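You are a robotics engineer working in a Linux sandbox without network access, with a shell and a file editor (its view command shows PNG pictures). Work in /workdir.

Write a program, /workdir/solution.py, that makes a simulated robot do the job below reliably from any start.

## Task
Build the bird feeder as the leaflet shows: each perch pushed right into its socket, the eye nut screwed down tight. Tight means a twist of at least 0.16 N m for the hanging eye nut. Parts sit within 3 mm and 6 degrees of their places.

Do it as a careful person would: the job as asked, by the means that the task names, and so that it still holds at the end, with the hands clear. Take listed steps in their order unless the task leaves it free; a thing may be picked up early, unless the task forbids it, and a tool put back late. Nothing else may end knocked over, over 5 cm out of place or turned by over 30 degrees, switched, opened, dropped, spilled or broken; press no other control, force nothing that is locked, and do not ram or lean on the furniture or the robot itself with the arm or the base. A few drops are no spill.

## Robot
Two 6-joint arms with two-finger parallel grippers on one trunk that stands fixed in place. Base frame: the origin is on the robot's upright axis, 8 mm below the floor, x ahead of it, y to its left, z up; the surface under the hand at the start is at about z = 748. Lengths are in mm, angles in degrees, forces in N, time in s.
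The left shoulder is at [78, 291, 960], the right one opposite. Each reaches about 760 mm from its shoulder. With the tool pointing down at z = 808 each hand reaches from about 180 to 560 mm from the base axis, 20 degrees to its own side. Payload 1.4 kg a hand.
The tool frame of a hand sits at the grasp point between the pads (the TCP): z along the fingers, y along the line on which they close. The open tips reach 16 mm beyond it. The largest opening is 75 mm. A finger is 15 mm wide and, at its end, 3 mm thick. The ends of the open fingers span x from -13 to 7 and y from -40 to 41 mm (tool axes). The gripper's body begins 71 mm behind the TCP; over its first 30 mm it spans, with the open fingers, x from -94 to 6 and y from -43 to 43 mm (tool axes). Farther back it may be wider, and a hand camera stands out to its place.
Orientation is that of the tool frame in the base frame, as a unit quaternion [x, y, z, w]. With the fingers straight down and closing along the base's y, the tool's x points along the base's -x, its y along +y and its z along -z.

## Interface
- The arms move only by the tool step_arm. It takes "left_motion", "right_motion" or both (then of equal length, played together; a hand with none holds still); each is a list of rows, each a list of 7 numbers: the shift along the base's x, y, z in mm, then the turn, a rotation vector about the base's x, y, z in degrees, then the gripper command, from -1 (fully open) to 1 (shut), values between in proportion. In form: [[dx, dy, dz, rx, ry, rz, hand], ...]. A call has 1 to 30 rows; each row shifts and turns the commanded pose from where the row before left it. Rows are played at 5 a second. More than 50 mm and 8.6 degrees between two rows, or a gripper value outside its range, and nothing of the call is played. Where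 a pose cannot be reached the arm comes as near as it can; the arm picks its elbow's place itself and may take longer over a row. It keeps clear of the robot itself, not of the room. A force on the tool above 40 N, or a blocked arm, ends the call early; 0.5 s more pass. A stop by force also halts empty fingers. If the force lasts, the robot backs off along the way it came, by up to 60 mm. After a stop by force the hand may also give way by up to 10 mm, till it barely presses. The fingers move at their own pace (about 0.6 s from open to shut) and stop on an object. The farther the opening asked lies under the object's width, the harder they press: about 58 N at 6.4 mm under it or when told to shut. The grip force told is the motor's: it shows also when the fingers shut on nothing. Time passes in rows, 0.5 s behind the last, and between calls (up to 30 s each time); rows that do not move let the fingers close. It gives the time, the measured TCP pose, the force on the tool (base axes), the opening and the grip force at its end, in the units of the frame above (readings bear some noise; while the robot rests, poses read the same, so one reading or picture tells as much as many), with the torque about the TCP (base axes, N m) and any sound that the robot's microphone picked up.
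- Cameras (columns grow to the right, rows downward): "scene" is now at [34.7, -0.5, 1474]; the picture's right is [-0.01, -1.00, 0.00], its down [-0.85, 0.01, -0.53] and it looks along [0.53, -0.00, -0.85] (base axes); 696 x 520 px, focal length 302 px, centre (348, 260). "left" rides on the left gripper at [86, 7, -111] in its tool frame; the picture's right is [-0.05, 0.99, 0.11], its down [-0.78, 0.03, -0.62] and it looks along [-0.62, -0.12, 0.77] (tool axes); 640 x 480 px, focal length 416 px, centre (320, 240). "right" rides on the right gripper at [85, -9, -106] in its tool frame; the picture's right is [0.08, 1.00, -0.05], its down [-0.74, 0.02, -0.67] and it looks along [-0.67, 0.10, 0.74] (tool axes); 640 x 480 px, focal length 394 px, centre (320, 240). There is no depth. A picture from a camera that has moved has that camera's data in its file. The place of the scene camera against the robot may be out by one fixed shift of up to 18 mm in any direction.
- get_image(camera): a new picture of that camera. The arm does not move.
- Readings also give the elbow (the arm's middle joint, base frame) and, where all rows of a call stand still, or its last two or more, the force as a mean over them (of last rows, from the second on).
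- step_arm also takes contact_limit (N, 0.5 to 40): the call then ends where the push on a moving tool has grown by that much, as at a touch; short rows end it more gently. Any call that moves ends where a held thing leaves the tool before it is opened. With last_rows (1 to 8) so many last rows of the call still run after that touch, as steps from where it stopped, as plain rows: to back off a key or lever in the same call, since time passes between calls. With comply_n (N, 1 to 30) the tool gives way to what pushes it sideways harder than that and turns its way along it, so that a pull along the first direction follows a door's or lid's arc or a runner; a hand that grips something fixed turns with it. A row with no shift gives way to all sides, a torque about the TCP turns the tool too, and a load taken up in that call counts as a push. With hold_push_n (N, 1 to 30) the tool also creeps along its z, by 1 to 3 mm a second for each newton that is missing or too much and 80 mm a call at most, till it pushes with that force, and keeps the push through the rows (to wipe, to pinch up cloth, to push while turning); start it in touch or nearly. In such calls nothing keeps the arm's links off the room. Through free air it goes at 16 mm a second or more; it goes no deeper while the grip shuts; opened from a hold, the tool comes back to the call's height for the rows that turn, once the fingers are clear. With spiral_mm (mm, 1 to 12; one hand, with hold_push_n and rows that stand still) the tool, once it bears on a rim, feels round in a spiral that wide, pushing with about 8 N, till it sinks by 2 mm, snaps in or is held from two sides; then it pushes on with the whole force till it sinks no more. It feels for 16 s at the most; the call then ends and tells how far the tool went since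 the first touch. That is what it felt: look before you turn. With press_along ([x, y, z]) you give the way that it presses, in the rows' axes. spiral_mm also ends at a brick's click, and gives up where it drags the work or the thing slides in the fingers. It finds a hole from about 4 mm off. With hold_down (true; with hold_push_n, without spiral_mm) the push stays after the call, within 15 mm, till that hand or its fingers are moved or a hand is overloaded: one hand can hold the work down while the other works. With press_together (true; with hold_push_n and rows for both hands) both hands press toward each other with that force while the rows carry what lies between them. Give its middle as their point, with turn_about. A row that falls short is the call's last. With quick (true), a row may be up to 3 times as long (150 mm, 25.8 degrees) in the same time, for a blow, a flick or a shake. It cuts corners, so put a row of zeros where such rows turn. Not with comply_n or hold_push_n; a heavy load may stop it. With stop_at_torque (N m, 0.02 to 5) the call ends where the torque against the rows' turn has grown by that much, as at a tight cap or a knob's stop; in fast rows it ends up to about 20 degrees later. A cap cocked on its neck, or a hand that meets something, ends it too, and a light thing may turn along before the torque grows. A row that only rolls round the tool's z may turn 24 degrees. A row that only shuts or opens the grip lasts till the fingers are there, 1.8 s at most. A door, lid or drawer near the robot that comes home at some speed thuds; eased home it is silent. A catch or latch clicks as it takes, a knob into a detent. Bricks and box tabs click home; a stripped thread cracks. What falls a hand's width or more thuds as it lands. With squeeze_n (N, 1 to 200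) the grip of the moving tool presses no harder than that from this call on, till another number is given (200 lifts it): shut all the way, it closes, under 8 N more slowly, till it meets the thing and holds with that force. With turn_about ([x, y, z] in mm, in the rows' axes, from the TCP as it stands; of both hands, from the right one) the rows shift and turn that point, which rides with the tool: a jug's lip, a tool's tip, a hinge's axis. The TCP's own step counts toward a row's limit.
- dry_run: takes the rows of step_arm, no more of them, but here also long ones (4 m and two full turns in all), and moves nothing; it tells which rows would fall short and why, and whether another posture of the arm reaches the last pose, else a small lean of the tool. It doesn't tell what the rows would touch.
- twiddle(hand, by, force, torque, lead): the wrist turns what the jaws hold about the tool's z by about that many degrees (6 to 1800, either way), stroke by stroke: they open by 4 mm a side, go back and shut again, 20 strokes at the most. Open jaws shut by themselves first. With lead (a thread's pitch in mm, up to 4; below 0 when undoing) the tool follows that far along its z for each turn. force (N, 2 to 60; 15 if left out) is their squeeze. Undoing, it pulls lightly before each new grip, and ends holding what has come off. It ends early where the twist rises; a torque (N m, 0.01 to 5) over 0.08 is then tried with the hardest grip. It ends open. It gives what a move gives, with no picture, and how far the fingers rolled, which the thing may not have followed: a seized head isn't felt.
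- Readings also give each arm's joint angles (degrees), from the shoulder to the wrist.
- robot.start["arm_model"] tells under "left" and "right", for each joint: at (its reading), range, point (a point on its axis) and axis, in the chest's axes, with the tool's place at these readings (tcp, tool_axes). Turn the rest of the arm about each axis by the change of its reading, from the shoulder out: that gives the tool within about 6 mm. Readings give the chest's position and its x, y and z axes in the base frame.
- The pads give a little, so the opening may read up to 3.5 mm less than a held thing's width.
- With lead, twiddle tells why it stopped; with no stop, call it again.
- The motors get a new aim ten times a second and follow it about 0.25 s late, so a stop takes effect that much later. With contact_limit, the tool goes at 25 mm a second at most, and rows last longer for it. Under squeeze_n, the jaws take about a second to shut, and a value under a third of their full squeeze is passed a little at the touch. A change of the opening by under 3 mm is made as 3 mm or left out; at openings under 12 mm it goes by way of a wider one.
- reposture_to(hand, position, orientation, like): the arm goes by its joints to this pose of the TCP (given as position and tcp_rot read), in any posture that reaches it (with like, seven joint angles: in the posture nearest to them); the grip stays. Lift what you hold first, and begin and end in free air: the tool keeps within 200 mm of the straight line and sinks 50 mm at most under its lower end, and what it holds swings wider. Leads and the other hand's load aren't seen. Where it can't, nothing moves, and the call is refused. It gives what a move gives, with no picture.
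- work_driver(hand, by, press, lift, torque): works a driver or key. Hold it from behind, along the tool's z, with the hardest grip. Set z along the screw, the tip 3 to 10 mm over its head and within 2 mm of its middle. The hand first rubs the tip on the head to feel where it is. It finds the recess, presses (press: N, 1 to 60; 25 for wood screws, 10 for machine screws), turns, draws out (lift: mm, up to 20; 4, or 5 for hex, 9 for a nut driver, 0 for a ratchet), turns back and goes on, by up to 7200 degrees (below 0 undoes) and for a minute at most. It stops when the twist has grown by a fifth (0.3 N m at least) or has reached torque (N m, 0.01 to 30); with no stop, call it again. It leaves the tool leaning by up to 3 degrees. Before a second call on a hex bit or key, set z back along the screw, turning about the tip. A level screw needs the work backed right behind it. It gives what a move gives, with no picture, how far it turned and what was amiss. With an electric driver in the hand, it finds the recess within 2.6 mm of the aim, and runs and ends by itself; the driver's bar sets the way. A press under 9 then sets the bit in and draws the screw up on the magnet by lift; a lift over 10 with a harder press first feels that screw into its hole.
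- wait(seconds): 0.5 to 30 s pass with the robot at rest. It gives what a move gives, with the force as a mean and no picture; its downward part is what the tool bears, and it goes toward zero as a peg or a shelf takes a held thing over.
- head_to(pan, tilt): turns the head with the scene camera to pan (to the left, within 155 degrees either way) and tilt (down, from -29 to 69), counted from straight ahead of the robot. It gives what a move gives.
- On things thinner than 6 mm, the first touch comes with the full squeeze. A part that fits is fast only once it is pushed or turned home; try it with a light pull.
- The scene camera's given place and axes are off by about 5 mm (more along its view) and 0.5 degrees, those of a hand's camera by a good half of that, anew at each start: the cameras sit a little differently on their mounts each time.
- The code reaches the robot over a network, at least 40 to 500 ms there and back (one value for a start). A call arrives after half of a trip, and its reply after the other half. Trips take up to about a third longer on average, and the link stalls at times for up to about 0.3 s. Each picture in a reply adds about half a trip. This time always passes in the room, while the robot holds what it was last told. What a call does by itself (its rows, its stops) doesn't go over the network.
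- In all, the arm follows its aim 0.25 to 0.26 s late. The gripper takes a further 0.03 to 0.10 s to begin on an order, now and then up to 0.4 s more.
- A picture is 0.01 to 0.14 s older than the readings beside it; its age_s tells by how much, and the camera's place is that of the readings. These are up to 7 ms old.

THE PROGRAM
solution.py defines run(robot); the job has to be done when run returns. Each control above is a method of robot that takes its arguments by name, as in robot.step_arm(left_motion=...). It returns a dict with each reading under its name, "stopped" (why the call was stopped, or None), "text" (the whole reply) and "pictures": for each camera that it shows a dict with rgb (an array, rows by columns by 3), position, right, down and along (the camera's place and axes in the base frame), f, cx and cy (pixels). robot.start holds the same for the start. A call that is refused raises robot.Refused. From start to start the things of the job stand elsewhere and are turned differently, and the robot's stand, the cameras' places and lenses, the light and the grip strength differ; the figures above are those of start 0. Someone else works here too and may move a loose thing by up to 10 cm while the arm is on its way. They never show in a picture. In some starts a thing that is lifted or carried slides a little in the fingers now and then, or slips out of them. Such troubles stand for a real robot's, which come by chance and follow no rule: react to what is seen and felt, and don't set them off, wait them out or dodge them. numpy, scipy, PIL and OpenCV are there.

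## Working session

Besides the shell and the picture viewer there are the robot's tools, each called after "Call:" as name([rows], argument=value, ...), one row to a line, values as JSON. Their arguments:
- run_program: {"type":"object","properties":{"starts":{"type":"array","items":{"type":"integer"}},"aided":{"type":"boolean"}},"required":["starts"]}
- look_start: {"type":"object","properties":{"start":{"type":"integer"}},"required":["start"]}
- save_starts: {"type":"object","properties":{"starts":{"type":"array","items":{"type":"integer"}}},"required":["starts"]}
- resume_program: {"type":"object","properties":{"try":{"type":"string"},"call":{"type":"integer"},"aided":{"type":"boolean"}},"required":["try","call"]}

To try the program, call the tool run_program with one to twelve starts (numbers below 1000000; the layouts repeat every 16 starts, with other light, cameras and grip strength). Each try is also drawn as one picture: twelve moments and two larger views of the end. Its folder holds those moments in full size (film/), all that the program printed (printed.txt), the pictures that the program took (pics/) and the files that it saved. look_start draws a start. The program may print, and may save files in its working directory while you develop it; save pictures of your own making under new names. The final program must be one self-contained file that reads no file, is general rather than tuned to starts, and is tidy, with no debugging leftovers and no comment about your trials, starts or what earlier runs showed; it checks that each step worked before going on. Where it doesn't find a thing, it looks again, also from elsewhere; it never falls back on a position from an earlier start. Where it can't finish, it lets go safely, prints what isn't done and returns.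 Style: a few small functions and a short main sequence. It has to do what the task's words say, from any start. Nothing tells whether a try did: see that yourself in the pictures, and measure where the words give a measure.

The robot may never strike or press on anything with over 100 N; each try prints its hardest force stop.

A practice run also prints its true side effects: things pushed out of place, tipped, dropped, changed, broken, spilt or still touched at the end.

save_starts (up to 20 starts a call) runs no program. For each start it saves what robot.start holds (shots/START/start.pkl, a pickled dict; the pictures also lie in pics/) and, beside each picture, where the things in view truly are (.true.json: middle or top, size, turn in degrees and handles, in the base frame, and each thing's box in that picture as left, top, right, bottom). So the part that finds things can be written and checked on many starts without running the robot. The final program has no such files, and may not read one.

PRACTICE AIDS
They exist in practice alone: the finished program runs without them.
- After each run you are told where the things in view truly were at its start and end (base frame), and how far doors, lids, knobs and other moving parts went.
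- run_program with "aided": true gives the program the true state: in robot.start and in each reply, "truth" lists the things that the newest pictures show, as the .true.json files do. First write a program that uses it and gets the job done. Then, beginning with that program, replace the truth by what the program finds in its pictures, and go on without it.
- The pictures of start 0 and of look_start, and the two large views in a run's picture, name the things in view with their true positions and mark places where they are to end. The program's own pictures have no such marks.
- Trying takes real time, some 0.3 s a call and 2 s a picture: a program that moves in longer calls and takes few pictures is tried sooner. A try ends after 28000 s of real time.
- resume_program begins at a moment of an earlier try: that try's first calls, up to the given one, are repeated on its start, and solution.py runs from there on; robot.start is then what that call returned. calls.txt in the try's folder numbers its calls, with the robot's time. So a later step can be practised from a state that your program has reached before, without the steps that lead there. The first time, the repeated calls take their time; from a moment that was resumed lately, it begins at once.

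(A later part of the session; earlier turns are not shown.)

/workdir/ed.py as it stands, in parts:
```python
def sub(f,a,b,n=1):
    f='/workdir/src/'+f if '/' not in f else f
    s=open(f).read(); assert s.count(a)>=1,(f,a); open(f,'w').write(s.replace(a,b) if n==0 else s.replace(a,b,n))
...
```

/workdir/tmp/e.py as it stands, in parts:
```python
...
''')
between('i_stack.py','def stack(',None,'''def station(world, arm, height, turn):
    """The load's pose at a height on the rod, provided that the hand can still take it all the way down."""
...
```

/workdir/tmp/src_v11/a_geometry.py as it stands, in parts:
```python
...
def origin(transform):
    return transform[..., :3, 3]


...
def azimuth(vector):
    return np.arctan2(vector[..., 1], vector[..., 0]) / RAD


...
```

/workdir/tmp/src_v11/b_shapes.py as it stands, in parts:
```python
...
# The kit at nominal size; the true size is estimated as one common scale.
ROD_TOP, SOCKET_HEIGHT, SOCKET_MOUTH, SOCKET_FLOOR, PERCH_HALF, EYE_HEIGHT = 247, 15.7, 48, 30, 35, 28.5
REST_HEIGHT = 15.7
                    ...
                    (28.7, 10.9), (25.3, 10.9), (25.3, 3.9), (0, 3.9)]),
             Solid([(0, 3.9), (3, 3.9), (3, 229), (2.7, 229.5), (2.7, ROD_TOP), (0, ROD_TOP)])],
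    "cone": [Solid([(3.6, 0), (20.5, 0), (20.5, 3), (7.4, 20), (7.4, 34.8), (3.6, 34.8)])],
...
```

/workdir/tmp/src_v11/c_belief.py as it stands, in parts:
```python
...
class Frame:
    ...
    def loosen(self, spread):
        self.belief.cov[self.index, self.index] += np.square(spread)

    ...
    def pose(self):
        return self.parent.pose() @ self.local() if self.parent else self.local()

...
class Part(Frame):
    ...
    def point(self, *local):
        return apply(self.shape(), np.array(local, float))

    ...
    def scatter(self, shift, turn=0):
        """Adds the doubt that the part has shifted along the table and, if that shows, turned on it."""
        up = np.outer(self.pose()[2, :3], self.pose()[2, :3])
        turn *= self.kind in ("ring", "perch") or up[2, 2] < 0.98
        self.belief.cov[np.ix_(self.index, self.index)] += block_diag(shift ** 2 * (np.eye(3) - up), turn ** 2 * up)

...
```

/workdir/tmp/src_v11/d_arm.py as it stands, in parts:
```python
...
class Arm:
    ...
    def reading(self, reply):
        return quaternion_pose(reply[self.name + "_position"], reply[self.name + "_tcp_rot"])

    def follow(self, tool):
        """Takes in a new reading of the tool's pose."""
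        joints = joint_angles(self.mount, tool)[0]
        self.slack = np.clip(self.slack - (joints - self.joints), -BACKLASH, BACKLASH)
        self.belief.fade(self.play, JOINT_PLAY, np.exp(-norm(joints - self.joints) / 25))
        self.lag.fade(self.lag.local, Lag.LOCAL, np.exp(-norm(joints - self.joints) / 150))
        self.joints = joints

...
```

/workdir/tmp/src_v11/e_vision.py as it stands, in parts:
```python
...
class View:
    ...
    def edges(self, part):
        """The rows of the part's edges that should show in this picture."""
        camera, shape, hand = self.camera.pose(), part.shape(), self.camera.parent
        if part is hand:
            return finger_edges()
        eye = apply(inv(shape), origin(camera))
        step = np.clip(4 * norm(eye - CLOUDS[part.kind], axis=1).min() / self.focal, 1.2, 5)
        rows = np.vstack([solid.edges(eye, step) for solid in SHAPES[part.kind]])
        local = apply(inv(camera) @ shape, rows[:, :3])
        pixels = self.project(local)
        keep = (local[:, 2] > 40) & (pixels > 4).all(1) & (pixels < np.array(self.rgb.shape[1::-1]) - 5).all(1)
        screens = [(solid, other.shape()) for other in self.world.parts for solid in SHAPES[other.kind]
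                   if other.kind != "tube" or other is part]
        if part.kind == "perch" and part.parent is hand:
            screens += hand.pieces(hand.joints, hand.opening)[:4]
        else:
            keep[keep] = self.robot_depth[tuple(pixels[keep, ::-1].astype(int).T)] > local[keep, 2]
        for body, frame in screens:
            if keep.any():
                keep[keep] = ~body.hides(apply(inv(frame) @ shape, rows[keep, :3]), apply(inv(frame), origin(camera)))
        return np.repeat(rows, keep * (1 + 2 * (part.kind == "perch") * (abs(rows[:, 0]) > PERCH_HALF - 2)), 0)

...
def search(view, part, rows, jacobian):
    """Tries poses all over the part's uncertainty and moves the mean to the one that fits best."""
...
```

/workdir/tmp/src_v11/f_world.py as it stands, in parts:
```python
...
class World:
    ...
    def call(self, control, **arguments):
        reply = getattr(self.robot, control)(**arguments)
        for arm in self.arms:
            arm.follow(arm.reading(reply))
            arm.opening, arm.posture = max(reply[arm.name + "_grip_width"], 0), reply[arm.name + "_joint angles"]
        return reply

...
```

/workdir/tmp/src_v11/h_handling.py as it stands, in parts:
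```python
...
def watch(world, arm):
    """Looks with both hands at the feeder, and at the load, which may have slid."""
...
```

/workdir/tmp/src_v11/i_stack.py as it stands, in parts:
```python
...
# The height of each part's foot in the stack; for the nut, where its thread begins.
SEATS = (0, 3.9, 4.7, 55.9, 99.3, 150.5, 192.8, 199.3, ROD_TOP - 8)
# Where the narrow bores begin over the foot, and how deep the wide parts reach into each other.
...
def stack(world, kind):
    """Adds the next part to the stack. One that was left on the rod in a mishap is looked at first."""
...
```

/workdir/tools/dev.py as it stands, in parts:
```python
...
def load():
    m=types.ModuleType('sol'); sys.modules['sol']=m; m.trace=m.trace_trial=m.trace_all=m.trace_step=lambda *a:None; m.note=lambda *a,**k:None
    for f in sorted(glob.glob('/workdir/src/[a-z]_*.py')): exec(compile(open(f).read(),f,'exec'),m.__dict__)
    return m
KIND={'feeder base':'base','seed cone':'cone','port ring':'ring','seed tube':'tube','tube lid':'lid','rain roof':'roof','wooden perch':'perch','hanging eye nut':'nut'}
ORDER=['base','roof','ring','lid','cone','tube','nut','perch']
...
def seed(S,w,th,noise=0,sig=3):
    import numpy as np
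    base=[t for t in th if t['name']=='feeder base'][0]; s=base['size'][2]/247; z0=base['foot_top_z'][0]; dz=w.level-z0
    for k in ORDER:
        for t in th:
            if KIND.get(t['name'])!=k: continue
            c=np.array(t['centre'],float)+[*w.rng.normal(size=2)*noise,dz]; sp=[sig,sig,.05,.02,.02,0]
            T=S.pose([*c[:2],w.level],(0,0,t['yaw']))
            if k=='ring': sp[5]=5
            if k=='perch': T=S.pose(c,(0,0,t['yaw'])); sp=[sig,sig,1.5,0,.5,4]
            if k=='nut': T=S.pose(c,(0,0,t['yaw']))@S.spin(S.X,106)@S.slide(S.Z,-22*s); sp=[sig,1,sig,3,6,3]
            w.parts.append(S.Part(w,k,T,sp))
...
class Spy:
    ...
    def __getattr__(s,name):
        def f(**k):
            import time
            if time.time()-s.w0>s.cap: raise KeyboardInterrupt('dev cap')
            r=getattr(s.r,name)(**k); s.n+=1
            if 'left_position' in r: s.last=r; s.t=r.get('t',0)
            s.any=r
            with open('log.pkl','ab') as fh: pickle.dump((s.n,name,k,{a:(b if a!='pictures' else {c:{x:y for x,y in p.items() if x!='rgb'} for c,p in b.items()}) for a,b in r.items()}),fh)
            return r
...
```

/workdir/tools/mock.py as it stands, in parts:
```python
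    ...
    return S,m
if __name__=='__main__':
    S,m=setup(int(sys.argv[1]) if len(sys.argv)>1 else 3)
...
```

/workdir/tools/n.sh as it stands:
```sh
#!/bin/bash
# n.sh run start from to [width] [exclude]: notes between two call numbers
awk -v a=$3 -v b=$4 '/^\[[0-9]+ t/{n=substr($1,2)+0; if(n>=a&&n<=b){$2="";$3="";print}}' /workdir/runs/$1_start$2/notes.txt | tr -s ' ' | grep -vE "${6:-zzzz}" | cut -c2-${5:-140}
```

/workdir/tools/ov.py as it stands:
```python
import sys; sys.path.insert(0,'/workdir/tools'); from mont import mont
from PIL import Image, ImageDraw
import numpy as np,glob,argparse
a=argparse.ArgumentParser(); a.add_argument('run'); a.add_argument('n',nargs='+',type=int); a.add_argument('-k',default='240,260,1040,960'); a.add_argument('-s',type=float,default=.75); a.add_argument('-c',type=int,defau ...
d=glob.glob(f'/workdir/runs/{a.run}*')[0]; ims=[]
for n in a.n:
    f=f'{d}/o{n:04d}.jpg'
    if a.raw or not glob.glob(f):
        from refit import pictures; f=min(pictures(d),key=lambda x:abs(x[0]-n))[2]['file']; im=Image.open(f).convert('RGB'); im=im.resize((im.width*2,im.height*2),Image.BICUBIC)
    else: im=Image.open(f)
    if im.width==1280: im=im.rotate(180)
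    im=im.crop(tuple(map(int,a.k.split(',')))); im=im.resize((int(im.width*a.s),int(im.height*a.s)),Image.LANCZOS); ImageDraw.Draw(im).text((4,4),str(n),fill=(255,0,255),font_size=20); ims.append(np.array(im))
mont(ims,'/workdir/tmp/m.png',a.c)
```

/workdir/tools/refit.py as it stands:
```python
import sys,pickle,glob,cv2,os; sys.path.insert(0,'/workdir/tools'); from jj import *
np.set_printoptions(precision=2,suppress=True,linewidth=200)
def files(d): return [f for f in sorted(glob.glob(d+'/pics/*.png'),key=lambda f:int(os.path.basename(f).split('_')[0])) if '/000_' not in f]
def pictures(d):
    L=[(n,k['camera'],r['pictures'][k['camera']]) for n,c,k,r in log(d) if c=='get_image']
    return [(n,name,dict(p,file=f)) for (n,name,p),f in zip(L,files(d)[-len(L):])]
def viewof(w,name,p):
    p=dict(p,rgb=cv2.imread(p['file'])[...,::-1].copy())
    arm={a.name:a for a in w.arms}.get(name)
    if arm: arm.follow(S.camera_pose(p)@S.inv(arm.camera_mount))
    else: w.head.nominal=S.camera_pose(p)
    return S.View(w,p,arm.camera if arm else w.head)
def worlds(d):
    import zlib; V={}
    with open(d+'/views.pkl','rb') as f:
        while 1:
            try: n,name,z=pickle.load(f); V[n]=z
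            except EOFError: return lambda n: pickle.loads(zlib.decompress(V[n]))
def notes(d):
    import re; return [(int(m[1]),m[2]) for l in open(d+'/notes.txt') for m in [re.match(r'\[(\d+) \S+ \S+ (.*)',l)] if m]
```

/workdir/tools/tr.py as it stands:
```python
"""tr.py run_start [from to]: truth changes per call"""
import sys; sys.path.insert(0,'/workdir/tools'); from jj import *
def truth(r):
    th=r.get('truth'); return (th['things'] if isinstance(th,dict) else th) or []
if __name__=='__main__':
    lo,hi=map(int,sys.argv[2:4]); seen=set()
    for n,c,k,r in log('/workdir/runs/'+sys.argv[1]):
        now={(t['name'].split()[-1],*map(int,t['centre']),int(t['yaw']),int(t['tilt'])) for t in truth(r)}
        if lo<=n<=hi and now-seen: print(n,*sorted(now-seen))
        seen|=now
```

```bash
cd /workdir && export OMP_NUM_THREADS=1 PYTHONPATH=$PYTHONPATH:/workdir; grep -E "TROUBLE.*left the tool" runs/*/notes.txt | cut -c6-60; ls -d runs/0{3,4}*/notes.txt | wc -l;  tools/n.sh 044 114 375 406 150 "look"; python tools/tr.py 044_start114 370 410 | cut -c1-220
```

```text
029_start15/notes.txt:[241 t330 w349] TROUBLE a move en
034_start18/notes.txt:[100 t224 w257] TROUBLE a move en
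034_start25/notes.txt:[629 t1337 w1994] TROUBLE a move 
036_start23/notes.txt:[74 t152 w193] TROUBLE a move end
036_start29/notes.txt:[173 t367 w480] TROUBLE a move en
036_start30/notes.txt:[724 t1654 w3207] TROUBLE a move 
036_start41/notes.txt:[780 t1604 w2750] TROUBLE a move 
036_start41/notes.txt:[839 t1742 w2922] TROUBLE a move 
036_start41/notes.txt:[879 t1831 w3048] TROUBLE a move 
041_start71/notes.txt:[517 t1143 w1919] TROUBLE a move 
041_start75/notes.txt:[495 t1051 w1802] TROUBLE a move 
041_start76/notes.txt:[554 t1192 w2032] TROUBLE a move 
044_start121/notes.txt:[339 t713 w899] TROUBLE a move e
67
375 entered 5.64 [11.32 1.8 11.15]
377 seek base [0.67 0.57 0.51]
377 seek perch [0.65]
377 watch [ -2.6 3.38 10.68 -15.13 -8.24 1.08]
380 seek base [0.77]
380 seek perch [0.68]
380 watch [ -1.78 3.58 11.28 -15.12 -9.86 1.04]
381 settle [-12.41 -7.61 -7.97 -2.54 2.4 0. ]
382 settle [-12.18 -7.77 -7.86 -2.27 2.39 0.11]
383 settle [-11.72 -7.3 -7.96 -2.24 2.5 -0.14]
384 settle [-11.15 -7.36 -7.76 -2.25 2.51 -0.17]
385 settle [-10.78 -7.49 -7.67 -2.17 2.26 -0.17]
387 seek base [0.64 0.54 0.5 ]
387 seek perch [0.53]
387 watch [ -0.52 3.94 12.8 -15.53 -14.36 1.68]
387 line up [-11.25 -4. -15.74]
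388 LAG [-13.69 -10.56 -11.44 -2.83 2.99 -0.09]
389 TROUBLE the right arm is held back
399 seek base [0.68 0.52 0.48]
399 LOST perch 0.12 0.55 [542.39 -17.07 755.52]
399 found perch 1.9 [447.46 -23.66 755.75]
401 seek base [0.73]
403 seek base [0.73]
405 TROUBLE a place is out of the right arm's reach
370 ('perch', 462, 36, 757, 72, 35) ('ring', 484, 110, 774, -111, 2)
373 ('perch', 462, 37, 757, 70, 36)
378 ('base', 484, 109, 861, 5, 0) ('cone', 484, 109, 761, -162, 0) ('perch', 461, 36, 756, 70, 35) ('ring', 484, 110, 775, -112, 2)
381 ('perch', 461, 36, 757, 71, 36)
383 ('perch', 460, 36, 757, 71, 36) ('ring', 484, 109, 774, -112, 2)
384 ('ring', 484, 109, 775, -111, 2)
385 ('perch', 459, 36, 757, 71, 36) ('ring', 485, 109, 775, -111, 2)
388 ('cone', 483, 109, 761, -162, 0) ('perch', 458, 36, 757, 71, 36)
390 ('perch', 458, 36, 757, 71, 37)
391 ('perch', 446, -34, 753, 106, 11) ('perch', 450, 20, 760, 72, 36) ('perch', 480, -16, 755, 98, 0) ('perch', 551, -4, 755, 99, 0) ('rest', 497, -13, 747, -81, 0) ('ring', 484, 109, 774, -111, 3)
392 ('perch', 449, 19, 802, 72, 37)
393 ('ring', 484, 109, 773, -111, 0)
396 ('perch', 70, -510, 1050, -89, 31)
397 ('perch', 61, -506, 1041, -92, 32)
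405 ('perch', 61, -504, 1041, -92, 32)
406 ('perch', 61, -503, 1041, -92, 32)
408 ('perch', 61, -503, 1041, -92, 33)
```

```bash
cd /workdir && export OMP_NUM_THREADS=1 PYTHONPATH=$PYTHONPATH:/workdir; grep -n "STEP first perch" runs/044_start114/notes.txt; tools/n.sh 044 114 268 325 150 ; python tools/tr.py 044_start114 268 325 | cut -c1-220
```

```text
338:[254 t546 w627] STEP first perch
270 look269 right base:.67/4 ring:.82/5
270 look270 left base:.79/1 ring:.90/0
270 seek base [0.79]
270 look270 left perch:.54/5 perch:.77/7 perch:.78/8
270 look269 right perch:.62/42! perch:.64/5 perch:.55/21
270 seek perch [0.5 0.55 0.49] WIDE
270 watch [ -4.71 1.45 5.81 -11.69 1.81 -1.76]
273 look272 left base:.86/3 roof:.94/0 ring:.87/6 tube:.94/6 tube:.81/3 perch:.53/10 perch:.46/4!
273 settle [ 0.34 -0.75 0.22 0.04 -0.12 -0.11]
275 look274 left ring:.90/1
275 settle [ 1.04 -0.3 1.18 0.11 -0.26 -0.28]
276 grip ring 56.6 [ 0.95 -0. 1.04 -0.03 -0.38 0.04]
278 look277 right base:.68/2 ring:.86/2
278 look278 left base:.76/5 ring:.92/4
278 seek base [0.8]
278 look278 left perch:.45/9!
278 look277 right perch:.69/17
278 seek perch [0.52]
278 watch [ -4.39 0.56 6.51 -11.81 1.38 0.12]
279 settle [ -9.84 -4.03 -11.11 -1.5 2.23 0.06]
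280 settle [-10.06 -3.93 -10.65 -1.53 2.05 0.13]
281 settle [-9.65 -3.05 -9.84 -1.36 2.02 0.02]
282 settle [-10.41 -2.85 -9.52 -1.43 1.72 0.45]
283 settle [-10.59 -1.98 -8.72 -1.36 2.12 0.62]
285 look284 right base:.70/25 ring:.71/2
285 look285 left base:.72/4 ring:.68/18
285 seek base [0.7]
285 look285 left
285 look284 right perch:.53/4
285 seek perch [0.53]
285 watch [ -4.18 0.33 6.15 -11.77 1.22 -0.91]
285 line up [-12.44 5.22 -10.11]
286 settle [-12.96 -0.68 -7.52 -0.83 2.1 1.24]
287 settle [-13.1 -0.59 -7.19 -0.69 2.15 0.99]
288 settle [-13.21 -0.13 -6.95 -0.61 2.34 1.02]
289 settle [-12.89 0.02 -6.46 -0.75 2.56 1.02]
290 settle [-12.72 0.13 -6.05 -0.51 2.29 0.91]
292 look291 right base:.70/3 ring:.62/1
292 look292 left base:.73/13 ring:.84/23
292 seek base [0.72]
292 look292 left
292 look291 right perch:.48/11!
292 seek perch [0.5]
292 watch [ -4.15 0.65 6.09 -11.77 1.28 -0.89]
292 line up [-12.07 5.07 -7.41]
293 settle [-12.75 0.27 -5.75 -0.42 2.41 0.97]
294 settle [-12.56 0.24 -5.37 -0.6 2.6 1.01]
295 settle [-11.56 -0.16 -5.32 -0.72 2.45 0.73]
296 settle [-10.91 -0.75 -5.04 -0.75 2.06 0.52]
297 settle [-11.02 -0.81 -5.02 -0.8 2.15 0.51]
299 look298 right base:.75/7 ring:.66/15
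299 look299 left base:.75/10 ring:.86/16
299 seek base [0.75]
299 look299 left
299 look298 right perch:.42/10!
299 seek perch [0.5]
299 watch [ -4.13 1. 6.05 -11.77 1.32 -0.76]
299 line up [-10.32 4.23 -6.57]
300 settle [-11.24 -0.65 -5.14 -0.85 2.12 0.58]
301 settle [-11.06 -0.55 -5.1 -0.92 2.19 0.7 ]
302 settle [-11.26 -0.68 -5.02 -0.83 2.11 0.64]
303 settle [-11.34 -0.72 -5.07 -0.84 2.16 0.6 ]
304 settle [-10.95 -0.68 -4.89 -0.93 2.24 0.51]
306 look305 right base:.67/14 ring:.72/8
306 look306 left base:.63/19 ring:.82/19
306 seek base [0.71]
306 look306 left
306 look305 right perch:.44/15!
306 seek perch [0.5]
306 watch [ -4.11 1.28 6.02 -11.77 1.34 -0.59]
306 line up [-9.63 3.92 -6.52]
307 settle [-10.83 -0.99 -4.67 -0.85 1.83 0.48]
308 settle [-10.5 -0.99 -5.06 -0.7 1.87 0.57]
309 settle [-10.46 -1.21 -5.12 -0.68 2.05 0.5 ]
310 settle [-9.96 -0.98 -5.04 -0.61 1.96 0.48]
311 settle [-10.08 -1.13 -4.83 -0.63 1.96 0.46]
313 look312 right base:.60/11 ring:.75/17 base:.76/1 ring:.62/7 base:.76/0 ring:.53/7
313 look313 left base:.62/19 ring:.81/17 base:.74/0 ring:.76/14 base:.78/2 ring:.77/23
313 seek base [0.7 0.57 0.53]
313 look313 left
313 look312 right perch:.44/12!
313 seek perch [0.5]
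313 watch [ -4.07 1.47 6.01 -11.77 1.35 -0.44]
313 line up [-8.93 3.69 -6.08]
314 settle [-10.11 -1.08 -4.62 -0.88 2.13 0.44]
315 settle [-9.9 -1.01 -4.66 -0.73 1.96 0.33]
316 settle [-9.56 -1.21 -4.34 -0.84 1.9 0.34]
317 settle [-9.37 -1.25 -4.6 -0.88 1.81 0.46]
318 settle [-9.44 -0.91 -4.57 -0.66 1.75 0.67]
320 look319 right base:.58/11 ring:.76/2 base:.76/1 ring:.74/5 base:.77/1 ring:.71/3
320 look320 left base:.60/16 ring:.85/5 base:.74/1 ring:.70/25 base:.74/0 ring:.72/20
320 seek base [0.7 0.58 0.55]
320 look320 left
320 look319 right perch:.35/21!
320 seek perch [0.5]
320 watch [ -4.05 1.59 6. -11.77 1.36 -0.33]
320 line up [-8.54 3.59 -5.82]
321 settle [-6.66 4.14 -4.85 -0.24 0.68 0.76]
321 thrust 0.94
322 pressed 0.94
324 entered 1.64 [ 7.83 -1.15 5.12]
325 pressed 2.15
268 ('perch', 444, -32, 755, 104, 0) ('perch', 464, 32, 766, 67, 28) ('perch', 477, -15, 755, 99, 0) ('perch', 549, -4, 755, 99, 0) ('rest', 495, -12, 747, -81, 0)
275 ('perch', 444, -32, 755, 104, 1) ('rest', 495, -12, 747, -82, 0)
276 ('ring', 490, 113, 773, -111, 0)
279 ('perch', 446, -28, 755, 102, 1) ('perch', 470, 37, 762, 67, 34) ('perch', 480, -12, 755, 97, 0) ('perch', 552, -3, 755, 97, 0) ('rest', 498, -9, 747, -83, 0)
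280 ('perch', 480, -11, 755, 97, 0) ('perch', 552, -2, 755, 97, 0)
281 ('perch', 446, -28, 754, 102, 1) ('perch', 470, 36, 762, 67, 33)
282 ('perch', 471, 36, 761, 67, 33)
283 ('perch', 471, 35, 760, 67, 32) ('ring', 489, 112, 773, -111, 0)
286 ('perch', 471, 35, 759, 68, 32)
287 ('perch', 471, 35, 759, 68, 31) ('perch', 480, -12, 755, 96, 0) ('ring', 489, 113, 773, -111, 0)
288 ('perch', 471, 35, 758, 69, 31)
289 ('perch', 471, 35, 758, 69, 30)
290 ('base', 489, 113, 861, 3, 0) ('perch', 471, 35, 757, 69, 30)
294 ('perch', 470, 35, 757, 69, 30)
295 ('perch', 445, -28, 754, 102, 1) ('perch', 469, 35, 756, 70, 30) ('perch', 479, -11, 755, 96, 0) ('perch', 551, -2, 755, 97, 0) ('rest', 497, -9, 747, -83, 0)
296 ('perch', 445, -28, 755, 102, 2) ('ring', 488, 112, 773, -111, 0)
297 ('perch', 445, -28, 754, 102, 2) ('perch', 469, 36, 756, 70, 30) ('ring', 488, 112, 773, -111, 1)
300 ('perch', 445, -28, 753, 103, 11)
303 ('perch', 468, 36, 756, 70, 30)
304 ('base', 488, 113, 861, 3, 0)
306 ('base', 488, 112, 861, 3, 0)
307 ('perch', 468, 36, 756, 70, 31)
311 ('ring', 488, 112, 774, -111, 1)
314 ('perch', 467, 36, 756, 70, 31) ('ring', 487, 112, 774, -111, 1)
316 ('base', 488, 112, 861, 4, 0)
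317 ('base', 487, 112, 861, 4, 0)
321 ('perch', 466, 37, 756, 69, 32)
323 ('perch', 467, 37, 756, 69, 32)
```

```bash
cd /workdir && export OMP_NUM_THREADS=1 PYTHONPATH=$PYTHONPATH:/workdir; tools/n.sh 044 114 254 267 150 ; python tools/tr.py 044_start114 254 268 | cut -c1-220;  python tools/ov.py 044_start114 258 260 266 267 -k 0,0,1280,960 -s 0.55 -c 2
```

```text
254 look253 left base:.86/2
254 look254 right base:.88/4
254 seek base [0.87]
254 look253 left ring:.92/1
254 look254 right ring:.87/2
254 seek ring [0.89]
254 PLACED ring [ 0.08 -0.58 0.21] 0.38 -0.34
254 CHECKPOINT lower_ring call 254
254 STEP first perch
254 PERCH 0 4.58 right
254 FETCH perch 6.08 right 67.71 42.27
258 look257 right base:.84/22 roof:.64/35 ring:.78/24 ring:.86/4 tube:.67/0 perch:.90/3 perch:.78/38 perch:.82/27 perch:.79/52!
258 settle [-0.58 -1.44 -0.7 -0.16 0.31 -0.05]
260 look259 right perch:.93/3
260 settle [ 2. -1.21 0.01 -0.13 -0.17 -0.25]
261 settle [-0.07 -0.19 -0.16 -0.06 0.04 -0.13]
262 grip perch 6.7 [ 0.17 0.03 0.01 0.02 -0.03 -0.13]
264 stand by -40.0 300 20 0.61
267 look266 right base:.81/8 ring:.80/3
267 look267 left base:.78/2 ring:.91/1
267 seek base [0.82]
267 look267 left perch:.67/6 perch:.67/3 perch:.82/2
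267 look266 right perch:.35/8! perch:.52/3 perch:.70/7
267 seek perch [0.51 0.44 0.58] WIDE
267 watch [ 1.78 3.56 8.16 -2.75 8.36 -0.04]
254 ('cone', 490, 113, 761, -164, 0)
260 ('perch', 431, -47, 755, 104, 0) ('perch', 499, -12, 753, 87, 11)
262 ('perch', 499, -12, 753, 89, 12)
263 ('perch', 465, -31, 755, 98, 0) ('perch', 499, -13, 796, 89, 12) ('perch', 537, -20, 755, 99, 0) ('rest', 483, -28, 747, -82, 0)
264 ('perch', 454, 12, 778, 69, 23)
265 ('perch', 454, 11, 778, 69, 23)
268 ('perch', 444, -32, 755, 104, 0) ('perch', 464, 32, 766, 67, 28) ('perch', 477, -15, 755, 99, 0) ('perch', 549, -4, 755, 99, 0) ('rest', 495, -12, 747, -81, 0)
```

View /workdir/tmp/m.png

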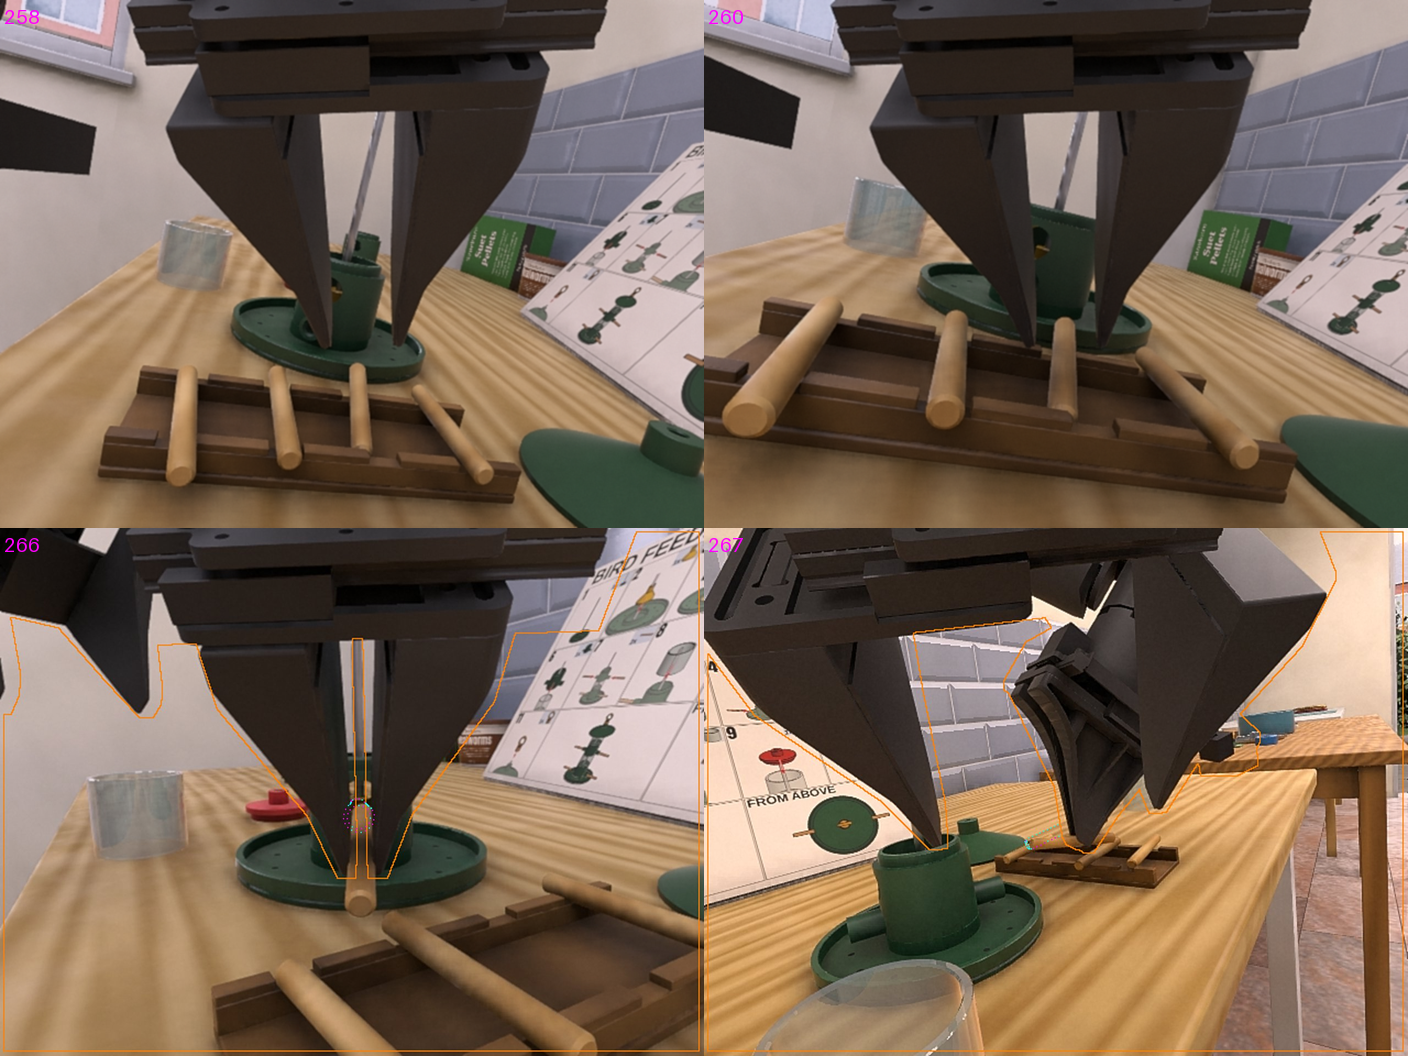

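```bash
cd /workdir && export OMP_NUM_THREADS=1 PYTHONPATH=$PYTHONPATH:/workdir; sed -n 40,102p src/c_belief.py; cat > tmp/r2.py <<'E'
import sys; sys.path.insert(0,'/workdir/tools')
from refit import *
d='/workdir/runs/044_start114'; P={n:(name,p) for n,name,p in pictures(d)}; W=worlds(d)
for n in [m for m in P if m in (29,32,253,257,259,266,269)]:
    w=W(n); print(n, round(w.level,1), round(w.scale,3), [(S.origin(p.pose()).round(0),round(S.azimuth(p.pose()[:3,0])),round(np.degrees(np.arcsin(p.pose()[2,0])))) for p in w.parts if p.kind=='perch'])
    print('   ',[w.belief.mean[a.offsets] for a in w.arms],[w.belief.mean[a.play] for a in w.arms], S.origin(w.stack[0].pose()) if w.stack else '')
E
python tmp/r2.py | sed 's/array//g'
```

```text
class Frame:
    """An uncertain pose that rides on its parent frame."""

    def __init__(self, belief, parent, place, spread):
        self.belief, self.index = belief, belief.add(spread)
        self.put(parent, place, spread)

    def put(self, parent, place, spread):
        """Forgets what was known: the frame is now at about this place in the base frame."""
        self.parent, self.nominal = parent, inv(parent.pose()) @ place if parent else place
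        self.belief.fade(self.index, spread, 0)

    def loosen(self, spread):
        self.belief.cov[self.index, self.index] += np.square(spread)

    def local(self):
        return self.nominal @ pose(*self.belief.mean[self.index].reshape(2, 3))

    def pose(self):
        return self.parent.pose() @ self.local() if self.parent else self.local()

    def jacobian(self):
        """The frame's twist for each entry of the belief."""
        result = self.parent.jacobian() if self.parent else np.zeros((6, len(self.belief.mean)))
        result[:, self.index] = adjoint(self.pose())
        return result


class Part(Frame):
    def __init__(self, world, kind, place, spread):
        super().__init__(world.belief, world.table, place, spread)
        self.kind, self.world = kind, world

    def shape(self):
        """The transform from the nominal shape to the base frame."""
        return self.pose() @ np.diag([self.world.scale] * 3 + [1])

    def point(self, *local):
        return apply(self.shape(), np.array(local, float))

    def cloud(self):
        return apply(self.shape(), CLOUDS[self.kind])

    def scatter(self, shift, turn=0):
        """Adds the doubt that the part has shifted along the table and, if that shows, turned on it."""
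        up = np.outer(self.pose()[2, :3], self.pose()[2, :3])
        turn *= self.kind in ("ring", "perch") or up[2, 2] < 0.98
        self.belief.cov[np.ix_(self.index, self.index)] += block_diag(shift ** 2 * (np.eye(3) - up), turn ** 2 * up)

    def lay(self, place, doubt):
        """The part now lies at about this place: on the table or, for a perch, perhaps on its rest."""
        world, steady = self.world, abs(place[2, 2]) > 0.98 or self.kind == "nut"
        spread = [0.03] * 6 if steady else (1, 1, 1, 3, 3, 3 + 7 * (self.kind == "ring"))
        if self.kind == "perch":
            height, askew = REST_HEIGHT if place[2, 3] > world.level + 9 else 4, 1 + 4 * (world.retries in (2, 4))
            place = pose(np.r_[place[:2, 3], world.level + height * world.scale], azimuth(place[:3, 0]) * Z)
            spread = (10, 0, 0.7 * askew, 0, askew, 0)
        self.put(world.table, place, spread)
        self.scatter(doubt, 2 * doubt)


29 743.1 1.001 [(([501.,  -7., 760.]), 85, 0), (([434., -41., 759.]), 105, 1), (([541., -13., 759.]), 100, 1), (([468., -27., 761.]), 98, -2)]
    [([ 0.37, -0.02,  0.85,  1.72,  1.24, -2.95]), ([ 0.52, -0.24,  0.29,  4.76, -1.13, -2.35])] [([ 0., -0., -0., -0.,  0., -0.]), ([ 0.01, -0.  ,  0.01,  0.06, -0.01, -0.03])] 
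32 743.2 1.001 [(([501.,  -7., 760.]), 85, 0), (([434., -41., 759.]), 105, 1), (([541., -12., 759.]), 100, 1), (([468., -27., 761.]), 98, -2)]
    [([ 0.4 , -0.02,  0.84,  1.74,  1.24, -2.95]), ([ 0.53, -0.24,  0.18,  4.9 , -1.  , -2.4 ])] [([ 0., -0., -0., -0.,  0., -0.]), ([ 0.  ,  0.  ,  0.  ,  0.01,  0.  , -0.01])] [494.18 117.84 743.23]
253 742.5 0.997 [(([503., -10., 760.]), 85, 1), (([436., -39., 757.]), 105, 2), (([543., -18., 758.]), 100, 0), (([471., -33., 757.]), 98, 1)]
    [([ 0.29,  0.2 ,  0.88,  1.89,  1.35, -2.77]), ([ 0.26, -0.36,  1.71,  3.92, -1.29, -2.92])] [([ 0.02,  0.02, -0.01,  0.02,  0.06, -0.01]), ([ 0.  ,  0.  ,  0.07,  0.13,  0.15, -0.14])] [496.45 115.85 742.45]
257 742.4 0.997 [(([503., -10., 758.]), 85, 0), (([436., -39., 757.]), 105, 2), (([543., -18., 758.]), 100, 0), (([471., -33., 757.]), 98, 1)]
    [([ 0.3 ,  0.21,  0.89,  1.9 ,  1.36, -2.77]), ([ 0.26, -0.36,  1.75,  3.89, -1.29, -2.92])] [([ 0.,  0., -0.,  0.,  0.,  0.]), ([ 0.  ,  0.  ,  0.  ,  0.01,  0.01, -0.01])] [495.98 116.05 742.39]
259 741.2 0.997 [(([504.,  -8., 757.]), 87, 1), (([435., -39., 756.]), 105, 2), (([542., -17., 757.]), 100, 0), (([471., -33., 756.]), 98, 1)]
    [([ 0.23,  0.21,  0.88,  1.92,  1.34, -2.76]), ([ 0.2 ,  0.28,  0.1 ,  5.06, -1.35, -2.86])] [([ 0.,  0.,  0.,  0.,  0., -0.]), ([-0.01,  0.07,  0.01,  0.05,  0.1 ,  0.08])] [495.08 116.21 741.15]
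266 741.2 0.997 [(([459.,  17., 782.]), 70, 0), (([435., -39., 756.]), 105, 2), (([542., -17., 757.]), 100, 0), (([471., -33., 756.]), 98, 1)]
    [([ 0.23,  0.21,  0.88,  1.92,  1.34, -2.76]), ([ 0.19,  0.27,  0.11,  5.06, -1.36, -2.87])] [([ 0.,  0.,  0.,  0.,  0., -0.]), ([-0.01,  0.02,  0.  ,  0.01,  0.03,  0.02])] [495.12 116.29 741.12]
269 741.0 0.997 [(([469.,  36., 779.]), 70, 3), (([435., -39., 756.]), 105, 2), (([542., -17., 756.]), 100, 0), (([471., -33., 756.]), 98, 1)]
    [([ 0.23,  0.21,  0.88,  1.92,  1.34, -2.77]), ([ 0.17,  0.19,  0.11,  5.08, -1.38, -2.9 ])] [([ 0.03, -0.04,  0.02,  0.03, -0.02, -0.06]), ([-0.04, -0.  , -0.02,  0.01,  0.06,  0.03])] [495.08 116.14 740.94]
```

```bash
cd /workdir && export OMP_NUM_THREADS=1 PYTHONPATH=$PYTHONPATH:/workdir
cat > tmp/s1.py <<'E'
import sys; sys.path.insert(0,'/workdir/tools')
from refit import *; from tr import truth
import re
# rod tip vs load: belief after the watch minus truth, at each 'line up'
for d in sorted(glob.glob('/workdir/runs/04[14]*')):
    L=log(d); T={n:truth(r) for n,c,k,r in L}; W=worlds(d); N=notes(d); pics=[n for n,c,k,r in L if c=='get_image']
    t0=[t for n in sorted(T)[:25] for t in T[n] if t['name']=='wooden perch']
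    out=[d[-12:],'tilt %d'%max(t['tilt'] for t in t0)]; step=None
    for n,t in N:
        if t.startswith('STEP'): step=t[5:]; done=False
        if t.startswith('entered') and step in('cone','lid','roof') and not done:
            done=True
            m=min(p for p in pics if p>n); w=W(m); a=[a for a in w.arms if a.load]
            if not a: continue
            e=S.origin(a[0].load.pose())-w.stack[0].point(0,0,247)
            th={dev.KIND.get(x['name']):x for k in (m-1,m,m+1) for x in T[k]}
            if step not in th or 'base' not in th: continue
            p,b=th[step],th['base']; h=np.ptp(S.CLOUDS[step][:,2])*w.scale
            tr=np.subtract(p['centre'],b['centre']); tr[2]=p['centre'][2]-h/2-b['foot_top_z'][1]
            out.append('%s %s'%(step,(e-tr).round(1)))
    print(*out, 'scale err %.3f'%(w.scale-b['size'][2]/247))
E
python tmp/s1.py
```

```text
/041_start65 tilt 0 cone [-2.   2.  -3.7] lid [-0.8  0.1 -1.4] roof [-1.1  1.6 -1.4] scale err 0.007
/041_start66 tilt 6 cone [-0.6 -1.7 -0.4] lid [ 0.1 -0.  -2.1] roof [-0.6  0.3 -1.5] scale err 0.007
/041_start70 tilt 1 cone [-0.4  0.3 -1.1] lid [-0.2 -0.9 -0.2] roof [ 0.4 -1.9 -0.8] scale err 0.004
/041_start71 tilt 0 cone [-0.1  0.2 -3.6] lid [-0.4 -0.9 -0.4] roof [-0.1 -0.5 -1.9] scale err 0.009
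/041_start72 tilt 0 cone [ 0.1 -1.1 -3. ] lid [ 0.1  0.  -0.2] roof [-0.2 -0.9 -0.2] scale err 0.006
/041_start73 tilt 0 cone [ 0.2  1.5 -4.1] lid [-0.4  0.2 -0.7] roof [ 0.4 -0.7 -1.1] scale err 0.005
/041_start74 tilt 0 cone [-0.4 -0.7 -2.7] lid [ 0.2  1.2 -1.6] roof [-0.3 -0.2 -2.6] scale err 0.008
/041_start75 tilt 0 cone [-2.8  1.1 -3.5] lid [-1.1  1.8 -0.8] roof [-1.2 -0.8 -2. ] scale err 0.005
/041_start76 tilt 0 cone [-0.6  0.7  0.5] lid [ 0.3 -0.1  0. ] roof [-0.9 -0.1 -0.6] scale err 0.005
/041_start77 tilt 1 cone [ 0.1  0.5 -3.6] lid [0.7 0.1 0.5] roof [ 0.7  0.4 -1. ] scale err 0.007
/041_start78 tilt 0 cone [-0.2 -0.6 -0.5] lid [-5.1  1.8  1.8] roof [ 0.2 -0.4 -0.3] scale err 0.005
/041_start79 tilt 0 cone [-1.3  0.6 -0.5] lid [-1.  -0.2 -1.5] roof [-0.8 -0.7 -1.5] scale err 0.009
044_start113 tilt 0 cone [ 0.2  0.1 -2.5] lid [-0.5  1.  -2.4] roof [ 2.   1.5 -2.7] scale err 0.009
044_start114 tilt 6 cone [-0.2  0.  -1.6] scale err 0.011
044_start120 tilt 0 cone [-0.5 -0.4 -0.2] lid [-0.4  0.7 -0.1] roof [-0.2  0.1 -0.1] scale err 0.006
044_start121 tilt 0 cone [ 1.7 -0.2 -0.2] scale err 0.009
044_start123 tilt 0 cone [-0.1  3.1 -6.4] scale err 0.005
```

```bash
cd /workdir && export OMP_NUM_THREADS=1 PYTHONPATH=$PYTHONPATH:/workdir; cat > tmp/s2.py <<'E'
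import sys; sys.path.insert(0,'/workdir/tools')
from refit import *; from tr import truth
import re,collections
R=collections.defaultdict(list); Z=collections.defaultdict(list); SZ=collections.defaultdict(list)
for d in sorted(glob.glob('/workdir/runs/04[14]*')):
    for n,t in notes(d):
        if t.startswith('STEP'): step=t[5:]
        if t.startswith('PLACED'): R[step].append([float(x) for x in re.search(r'\[(.*)\]',t)[1].split()][2])
    T=[t for n,c,k,r in log(d)[:12] for t in truth(r)]
    s=[t for t in T if t['name']=='feeder base'][0]['size'][2]/247
    for t in T:
        if t['name'] in dev.KIND: SZ[t['name']].append(np.array(t['size'])/s)
    w=pickle.load(open(d+'/ck_finding_the_parts.pkl','rb'))[0]; Z['s'].append(w.scale-s)
for k,v in R.items(): print(k,np.median(v).round(2),np.std(v).round(2))
for k,v in SZ.items(): print(k,np.mean(v,0).round(2), np.ptp(S.CLOUDS[dev.KIND[k]],axis=0).round(1))
print(np.round(Z['s'],3).tolist())
E
python tmp/s2.py
```

```text
cone -0.13 0.15
lower ring 0.18 0.07
lower tube -0.09 0.22
upper ring -0.72 0.51
upper tube -0.88 0.71
lid -0.44 0.66
roof -0.64 1.05
eye nut -0.08 0.86
feeder base [140.02 140.02 247.  ] [139.3 139.3 247. ]
seed cone [37.76 37.76 35.11] [40.7 40.8 34.8]
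port ring [96.06 56.82 57.82] [96.  57.5 57.9]
wooden perch [69.92  8.03  8.03] [70.   7.6  7.2]
seed tube [56.82 56.82 49.98] [57.5 57.7 49.5]
tube lid [55.94 55.94 24.08] [57.3 57.5 23.7]
rain roof [117.72 117.72  36.22] [119.8 119.8  35.4]
hanging eye nut [33.46 20.06 44.2 ] [32.2 19.3 44.2]
[0.009, 0.003, 0.009, 0.007, 0.015, 0.001, 0.012, 0.007, 0.004, 0.008, 0.01, 0.012, 0.021, 0.013, 0.008, 0.009, 0.002]
```

```bash
cd /workdir && export OMP_NUM_THREADS=1 PYTHONPATH=$PYTHONPATH:/workdir; grep -h "WIDE" runs/04[14]*/notes.txt | awk '{print $5}' | sort | uniq -c; grep -h "seek " runs/04[14]*/notes.txt | awk '{print $5}' | sort | uniq -c; cat > tmp/s3.py <<'E'
import sys; sys.path.insert(0,'/workdir/tools')
from refit import *; from tr import truth
import re,collections
for d in sorted(glob.glob('/workdir/runs/04[14]*')):
    out=[d[-12:]]; N=notes(d)
    for i,(n,t) in enumerate(N):
        if t.startswith('STEP'): step=t[5:]
        if t.startswith('seek base') and 'WIDE' in t: out.append(f'{n}:{step[:9]}{t[9:-5]}')
    print(*out)
E
python tmp/s3.py | cut -c1-330
```

```text
     39 base
      3 cone
      2 lid
      1 nut
      3 perch
      2 ring
      6 roof
      3 tube
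   1356 base
     96 cone
     77 lid
     91 nut
    367 perch
    172 ring
    317 roof
    199 tube
/041_start65
/041_start66 85:lower rin [0.5  0.64 0.61] 336:third per [0.6  0.64 0.61] 349:third per [0.55 0.64 0.52] 354:third per [0.6  0.67 0.63] 366:third per [0.52 0.61 0.58] 538:upper tub [0.55 0.65 0.6 ] 546:upper tub [0.5  0.51 0.35]
/041_start70 101:lower rin [0.5  0.65 0.61] 421:upper tub [0.54 0.58 0.55] 426:upper tub [0.55 0.62 0.57] 430:upper tub [0.57 0.61 0.57] 498:roof [0.59 0.71] 588:eye nut [0.68 0.71]
/041_start71 83:lower rin [0.59 0.65 0.61] 87:lower rin [0.59 0.63 0.6 ] 91:lower rin [0.59 0.64 0.61] 95:lower rin [0.59 0.64 0.6 ] 105:lower rin [0.5  0.61 0.58] 437:lid [0.57 0.65 0.51] 441:lid [0.57 0.66 0.63]
/041_start72 639:eye nut [0.66 0.7  0.66]
/041_start73 66:cone [0.67 0.79]
/041_start74 446:lid [0.55 0.66 0.61]
/041_start75 89:lower rin [0.5  0.66 0.61]
/041_start76 295:lower tub [0.58 0.69 0.64] 300:lower tub [0.62 0.68 0.64]
/041_start77 412:lid [0.65 0.67 0.71]
/041_start78 384:upper tub [0.52 0.58 0.54] 419:lid [0.61 0.72] 460:roof [0.67 0.71]
/041_start79 414:fourth pe [0.65 0.71]
044_start113 51:cone [0.65 0.78]
044_start114 115:cone [0.67 0.76] 372:first per [0.5  0.59 0.51]
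044_start120 155:second pe [0.62 0.73] 416:upper tub [0.6  0.69 0.67] 420:upper tub [0.54 0.64 0.6 ] 530:eye nut [0.64 0.65 0.59]
044_start121
044_start123 49:cone [0.61 0.73]
```

```bash
cd /workdir && export OMP_NUM_THREADS=1 PYTHONPATH=$PYTHONPATH:/workdir; cat > tools/wr.py <<'E'
"""wr.py tag glob [kinds]: sequential replay of watch() episodes with the current src; errors of load against base, versus truth"""
import sys; sys.path.insert(0,'/workdir/tools')
from refit import *; from tr import truth
from multiprocessing import Pool
import os
if os.environ.get('PATCH'): exec(open(os.environ['PATCH']).read(),S.__dict__)
def job(d):
    L={n:(c,k,r) for n,c,k,r in log(d)}; P={n:(name,p) for n,name,p in pictures(d)}; W=worlds(d); eps=[]; out=[]
    for n,t in notes(d):
        if t.startswith(('FETCH','TROUBLE','STEP')): eps.append([])
        if t.startswith('watch'): eps[-1].append(n)
    for ep in filter(None,eps):
        try: w=W(ep[0])
        except Exception: continue
        arm=[a for a in w.arms if a.load][0]; kind=arm.load.kind
        if kind not in KINDS: continue
        at=ep[0]
        for i,n in enumerate(ep[:9]):
            for m in range(at+1,n-1):
                c,k,r=L[m]
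                if 'left_position' in r and c!='get_image':
                    for a in w.arms: a.follow(a.reading(r)); a.opening=max(r[a.name+'_grip_width'],0)
            at=n; V={P[m][0]:m for m in (n-1,n)}
            if kind=='perch' and i==1: arm.load.loosen((3,0,0,0,0,0))
            if kind=='perch' and i==2: w.stack[0].scatter(.5); w.stack[-1].loosen(S.RING_PLAY)
            w.view=lambda a:viewof(w,*P[V[a.name]])
            try: S.watch(w,arm)
            except S.Trouble: out.append((d[-12:],n,kind,i,np.full(4,99.))); break
            th=[x for m in (n-2,n-1,n) for x in truth(L[m][2])]
            b=[x for x in th if x['name']=='feeder base']; p=[x for x in th if dev.KIND.get(x['name'])==kind]
            if not b or not p: continue
            cl=S.CLOUDS[kind]; mid=arm.load.point(0,0,(cl[:,2].min()+cl[:,2].max())/2)
            p=min(p,key=lambda x:S.norm(x['centre']-mid)); b=b[0]
            e=mid-w.stack[0].point(0,0,S.ROD_TOP*(kind in S.BORES)); tr=np.subtract(p['centre'],b['centre']); tr[2]=p['centre'][2]-b['foot_top_z'][kind in S.BORES]
            T=arm.load.pose(); tilt=np.degrees(abs(np.arcsin(T[2,0])) if kind=='perch' else np.arccos(min(T[2,2],1)))
            tt=p['tilt']
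            if kind=='perch': tt=np.degrees(np.arcsin(np.clip((np.diff(p['foot_top_z'])[0]-8*w.scale)/(67*w.scale),0,1)))
            out.append((d[-12:],n,kind,i,np.r_[e-tr,tilt-tt]))
    return out
KINDS=sys.argv[3:] or ['cone','ring','tube','lid','roof','nut']
if __name__=='__main__':
    ds=[d for d in sorted(glob.glob('/workdir/runs/'+sys.argv[2])) if os.path.exists(d+'/views.pkl')]
    with Pool(2) as p: R=sum(p.map(job,ds,1),[])
    pickle.dump(R,open(f'/workdir/tmp/wr_{sys.argv[1]}.pkl','wb'))
    for kind in KINDS:
        E=np.array([r[4] for r in R if r[2]==kind and r[3]>0]); lat=np.hypot(*E[:,:2].T)
        print(kind,len(E),'lat med %.2f p90 %.2f >3: %d | z med %.2f abs p90 %.2f >3: %d | tilt p90 %.1f >5: %d'%(np.median(lat),np.percentile(lat,90),(lat>3).sum(),np.median(E[:,2]),np.percentile(abs(E[:,2]),90),(abs(E[:,2])>3).sum(),np.percentile(abs(E[:,3]),90),(abs(E[:,3])>5).sum()))
    bad={}
    for r in R:
        if r[3] and np.hypot(*r[4][:2])>3.5: bad.setdefault((r[0].strip('/').replace('_start','_'),r[2]),[]).append('%d:%.0f'%(r[1],np.hypot(*r[4][:2])))
    print('; '.join(' '.join([*k,*v[:3]]) for k,v in bad.items()))
E
time python tools/wr.py a '0[34][1469]_*'
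```

```text
cone 166 lat med 0.68 p90 2.41 >3: 9 | z med -2.74 abs p90 5.20 >3: 66 | tilt p90 0.7 >5: 0
ring 319 lat med 0.60 p90 1.11 >3: 3 | z med 0.15 abs p90 0.95 >3: 2 | tilt p90 0.7 >5: 1
tube 289 lat med 0.55 p90 1.01 >3: 0 | z med 0.30 abs p90 1.06 >3: 0 | tilt p90 0.6 >5: 0
lid 109 lat med 0.52 p90 1.31 >3: 5 | z med -0.45 abs p90 2.04 >3: 0 | tilt p90 0.7 >5: 0
roof 108 lat med 0.76 p90 1.39 >3: 0 | z med -0.96 abs p90 2.05 >3: 0 | tilt p90 0.5 >5: 0
nut 101 lat med 0.58 p90 1.20 >3: 1 | z med 0.19 abs p90 1.36 >3: 0 | tilt p90 1.4 >5: 0
034_17 ring 116:10 121:140; 034_18 cone 49:5; 034_25 lid 506:5 511:4; 036_27 ring 429:4; 041_75 cone 52:4; 041_78 lid 416:5; 044_121 cone 56:4; 044_123 cone 49:5 53:5 58:5
real	5m52.213s
user	11m22.315s
sys	0m10.493s
```

```bash
cd /workdir && export OMP_NUM_THREADS=1 PYTHONPATH=$PYTHONPATH:/workdir; grep -n "ROD_TOP" src/*.py | cut -c1-170; python - <<'E'
from ed import *
sub('b_shapes.py','EYE_HEIGHT = 247,','EYE_HEIGHT = 245.3,')
sub('b_shapes.py','(3, 229), (2.7, 229.5), (2.7, ROD_TOP), (0, ROD_TOP)','(3, 228), (2.7, 228.5), (2.7, ROD_TOP - 0.7), (2, ROD_TOP), (0, ROD_TOP)')
sub('i_stack.py','199.3, ROD_TOP - 8)','199.3, 239)')
E
python tools/wr.py b '0[34][1469]_*' cone lid
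python - <<'E'
from ed import *
sub('e_vision.py','''        return np.repeat(rows, keep * (1 + 2 * (part.kind == "perch") * (abs(rows[:, 0]) > PERCH_HALF - 2)), 0)''','''        tips = abs(rows[:, 0]) > PERCH_HALF - 2 if part.kind == "perch" else rows[:, 2] * rows[:, 9] > ROD_TOP - 1
        return np.repeat(rows, keep * (1 + 2 * tips), 0)''')
sub('e_vision.py','''edges that should show in this picture."""''','''edges that should show in this picture. The tips of thin parts count thrice."""''')
E
python tools/wr.py c '0[34][1469]_*' cone lid
```

```text
src/b_shapes.py:72:ROD_TOP, SOCKET_HEIGHT, SOCKET_MOUTH, SOCKET_FLOOR, PERCH_HALF, EYE_HEIGHT = 247, 15.7, 48, 30, 35, 28.5
src/b_shapes.py:80:             Solid([(0, 3.9), (3, 3.9), (3, 229), (2.7, 229.5), (2.7, ROD_TOP), (0, ROD_TOP)])],
src/h_handling.py:205:    offset = origin(arm.load.pose()) - world.stack[0].point(0, 0, ROD_TOP + 25)
src/i_stack.py:4:SEATS = (0, 3.9, 4.7, 55.9, 99.3, 150.5, 192.8, 199.3, ROD_TOP - 8)
src/i_stack.py:16:    heights = np.linspace(ROD_TOP + 28 - BORES.get(kind, 0), SEATS[len(world.stack)] + 4 * (kind == "nut"), 4)
src/i_stack.py:41:    focus = origin(on_rod(world, ROD_TOP - 10 if kind in BORES else seat + 15))
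src/i_stack.py:49:    meeting = ROD_TOP - BORES[kind] if kind in BORES else seat + SPIGOT
cone 166 lat med 0.62 p90 1.24 >3: 2 | z med -0.57 abs p90 2.80 >3: 13 | tilt p90 0.6 >5: 0
lid 109 lat med 0.55 p90 2.44 >3: 8 | z med 0.46 abs p90 1.96 >3: 3 | tilt p90 0.7 >5: 0
034_18 cone 49:5; 034_25 lid 506:5; 041_77 lid 412:6 416:5 422:4
cone 166 lat med 0.66 p90 1.73 >3: 9 | z med -0.32 abs p90 3.04 >3: 17 | tilt p90 0.7 >5: 0
lid 109 lat med 0.49 p90 1.02 >3: 2 | z med 0.47 abs p90 1.54 >3: 0 | tilt p90 0.7 >5: 0
034_18 cone 49:6 57:5 60:5; 034_25 lid 506:5; 039_59 cone 46:4; 041_71 cone 45:4; 044_121 cone 52:6 62:5
```

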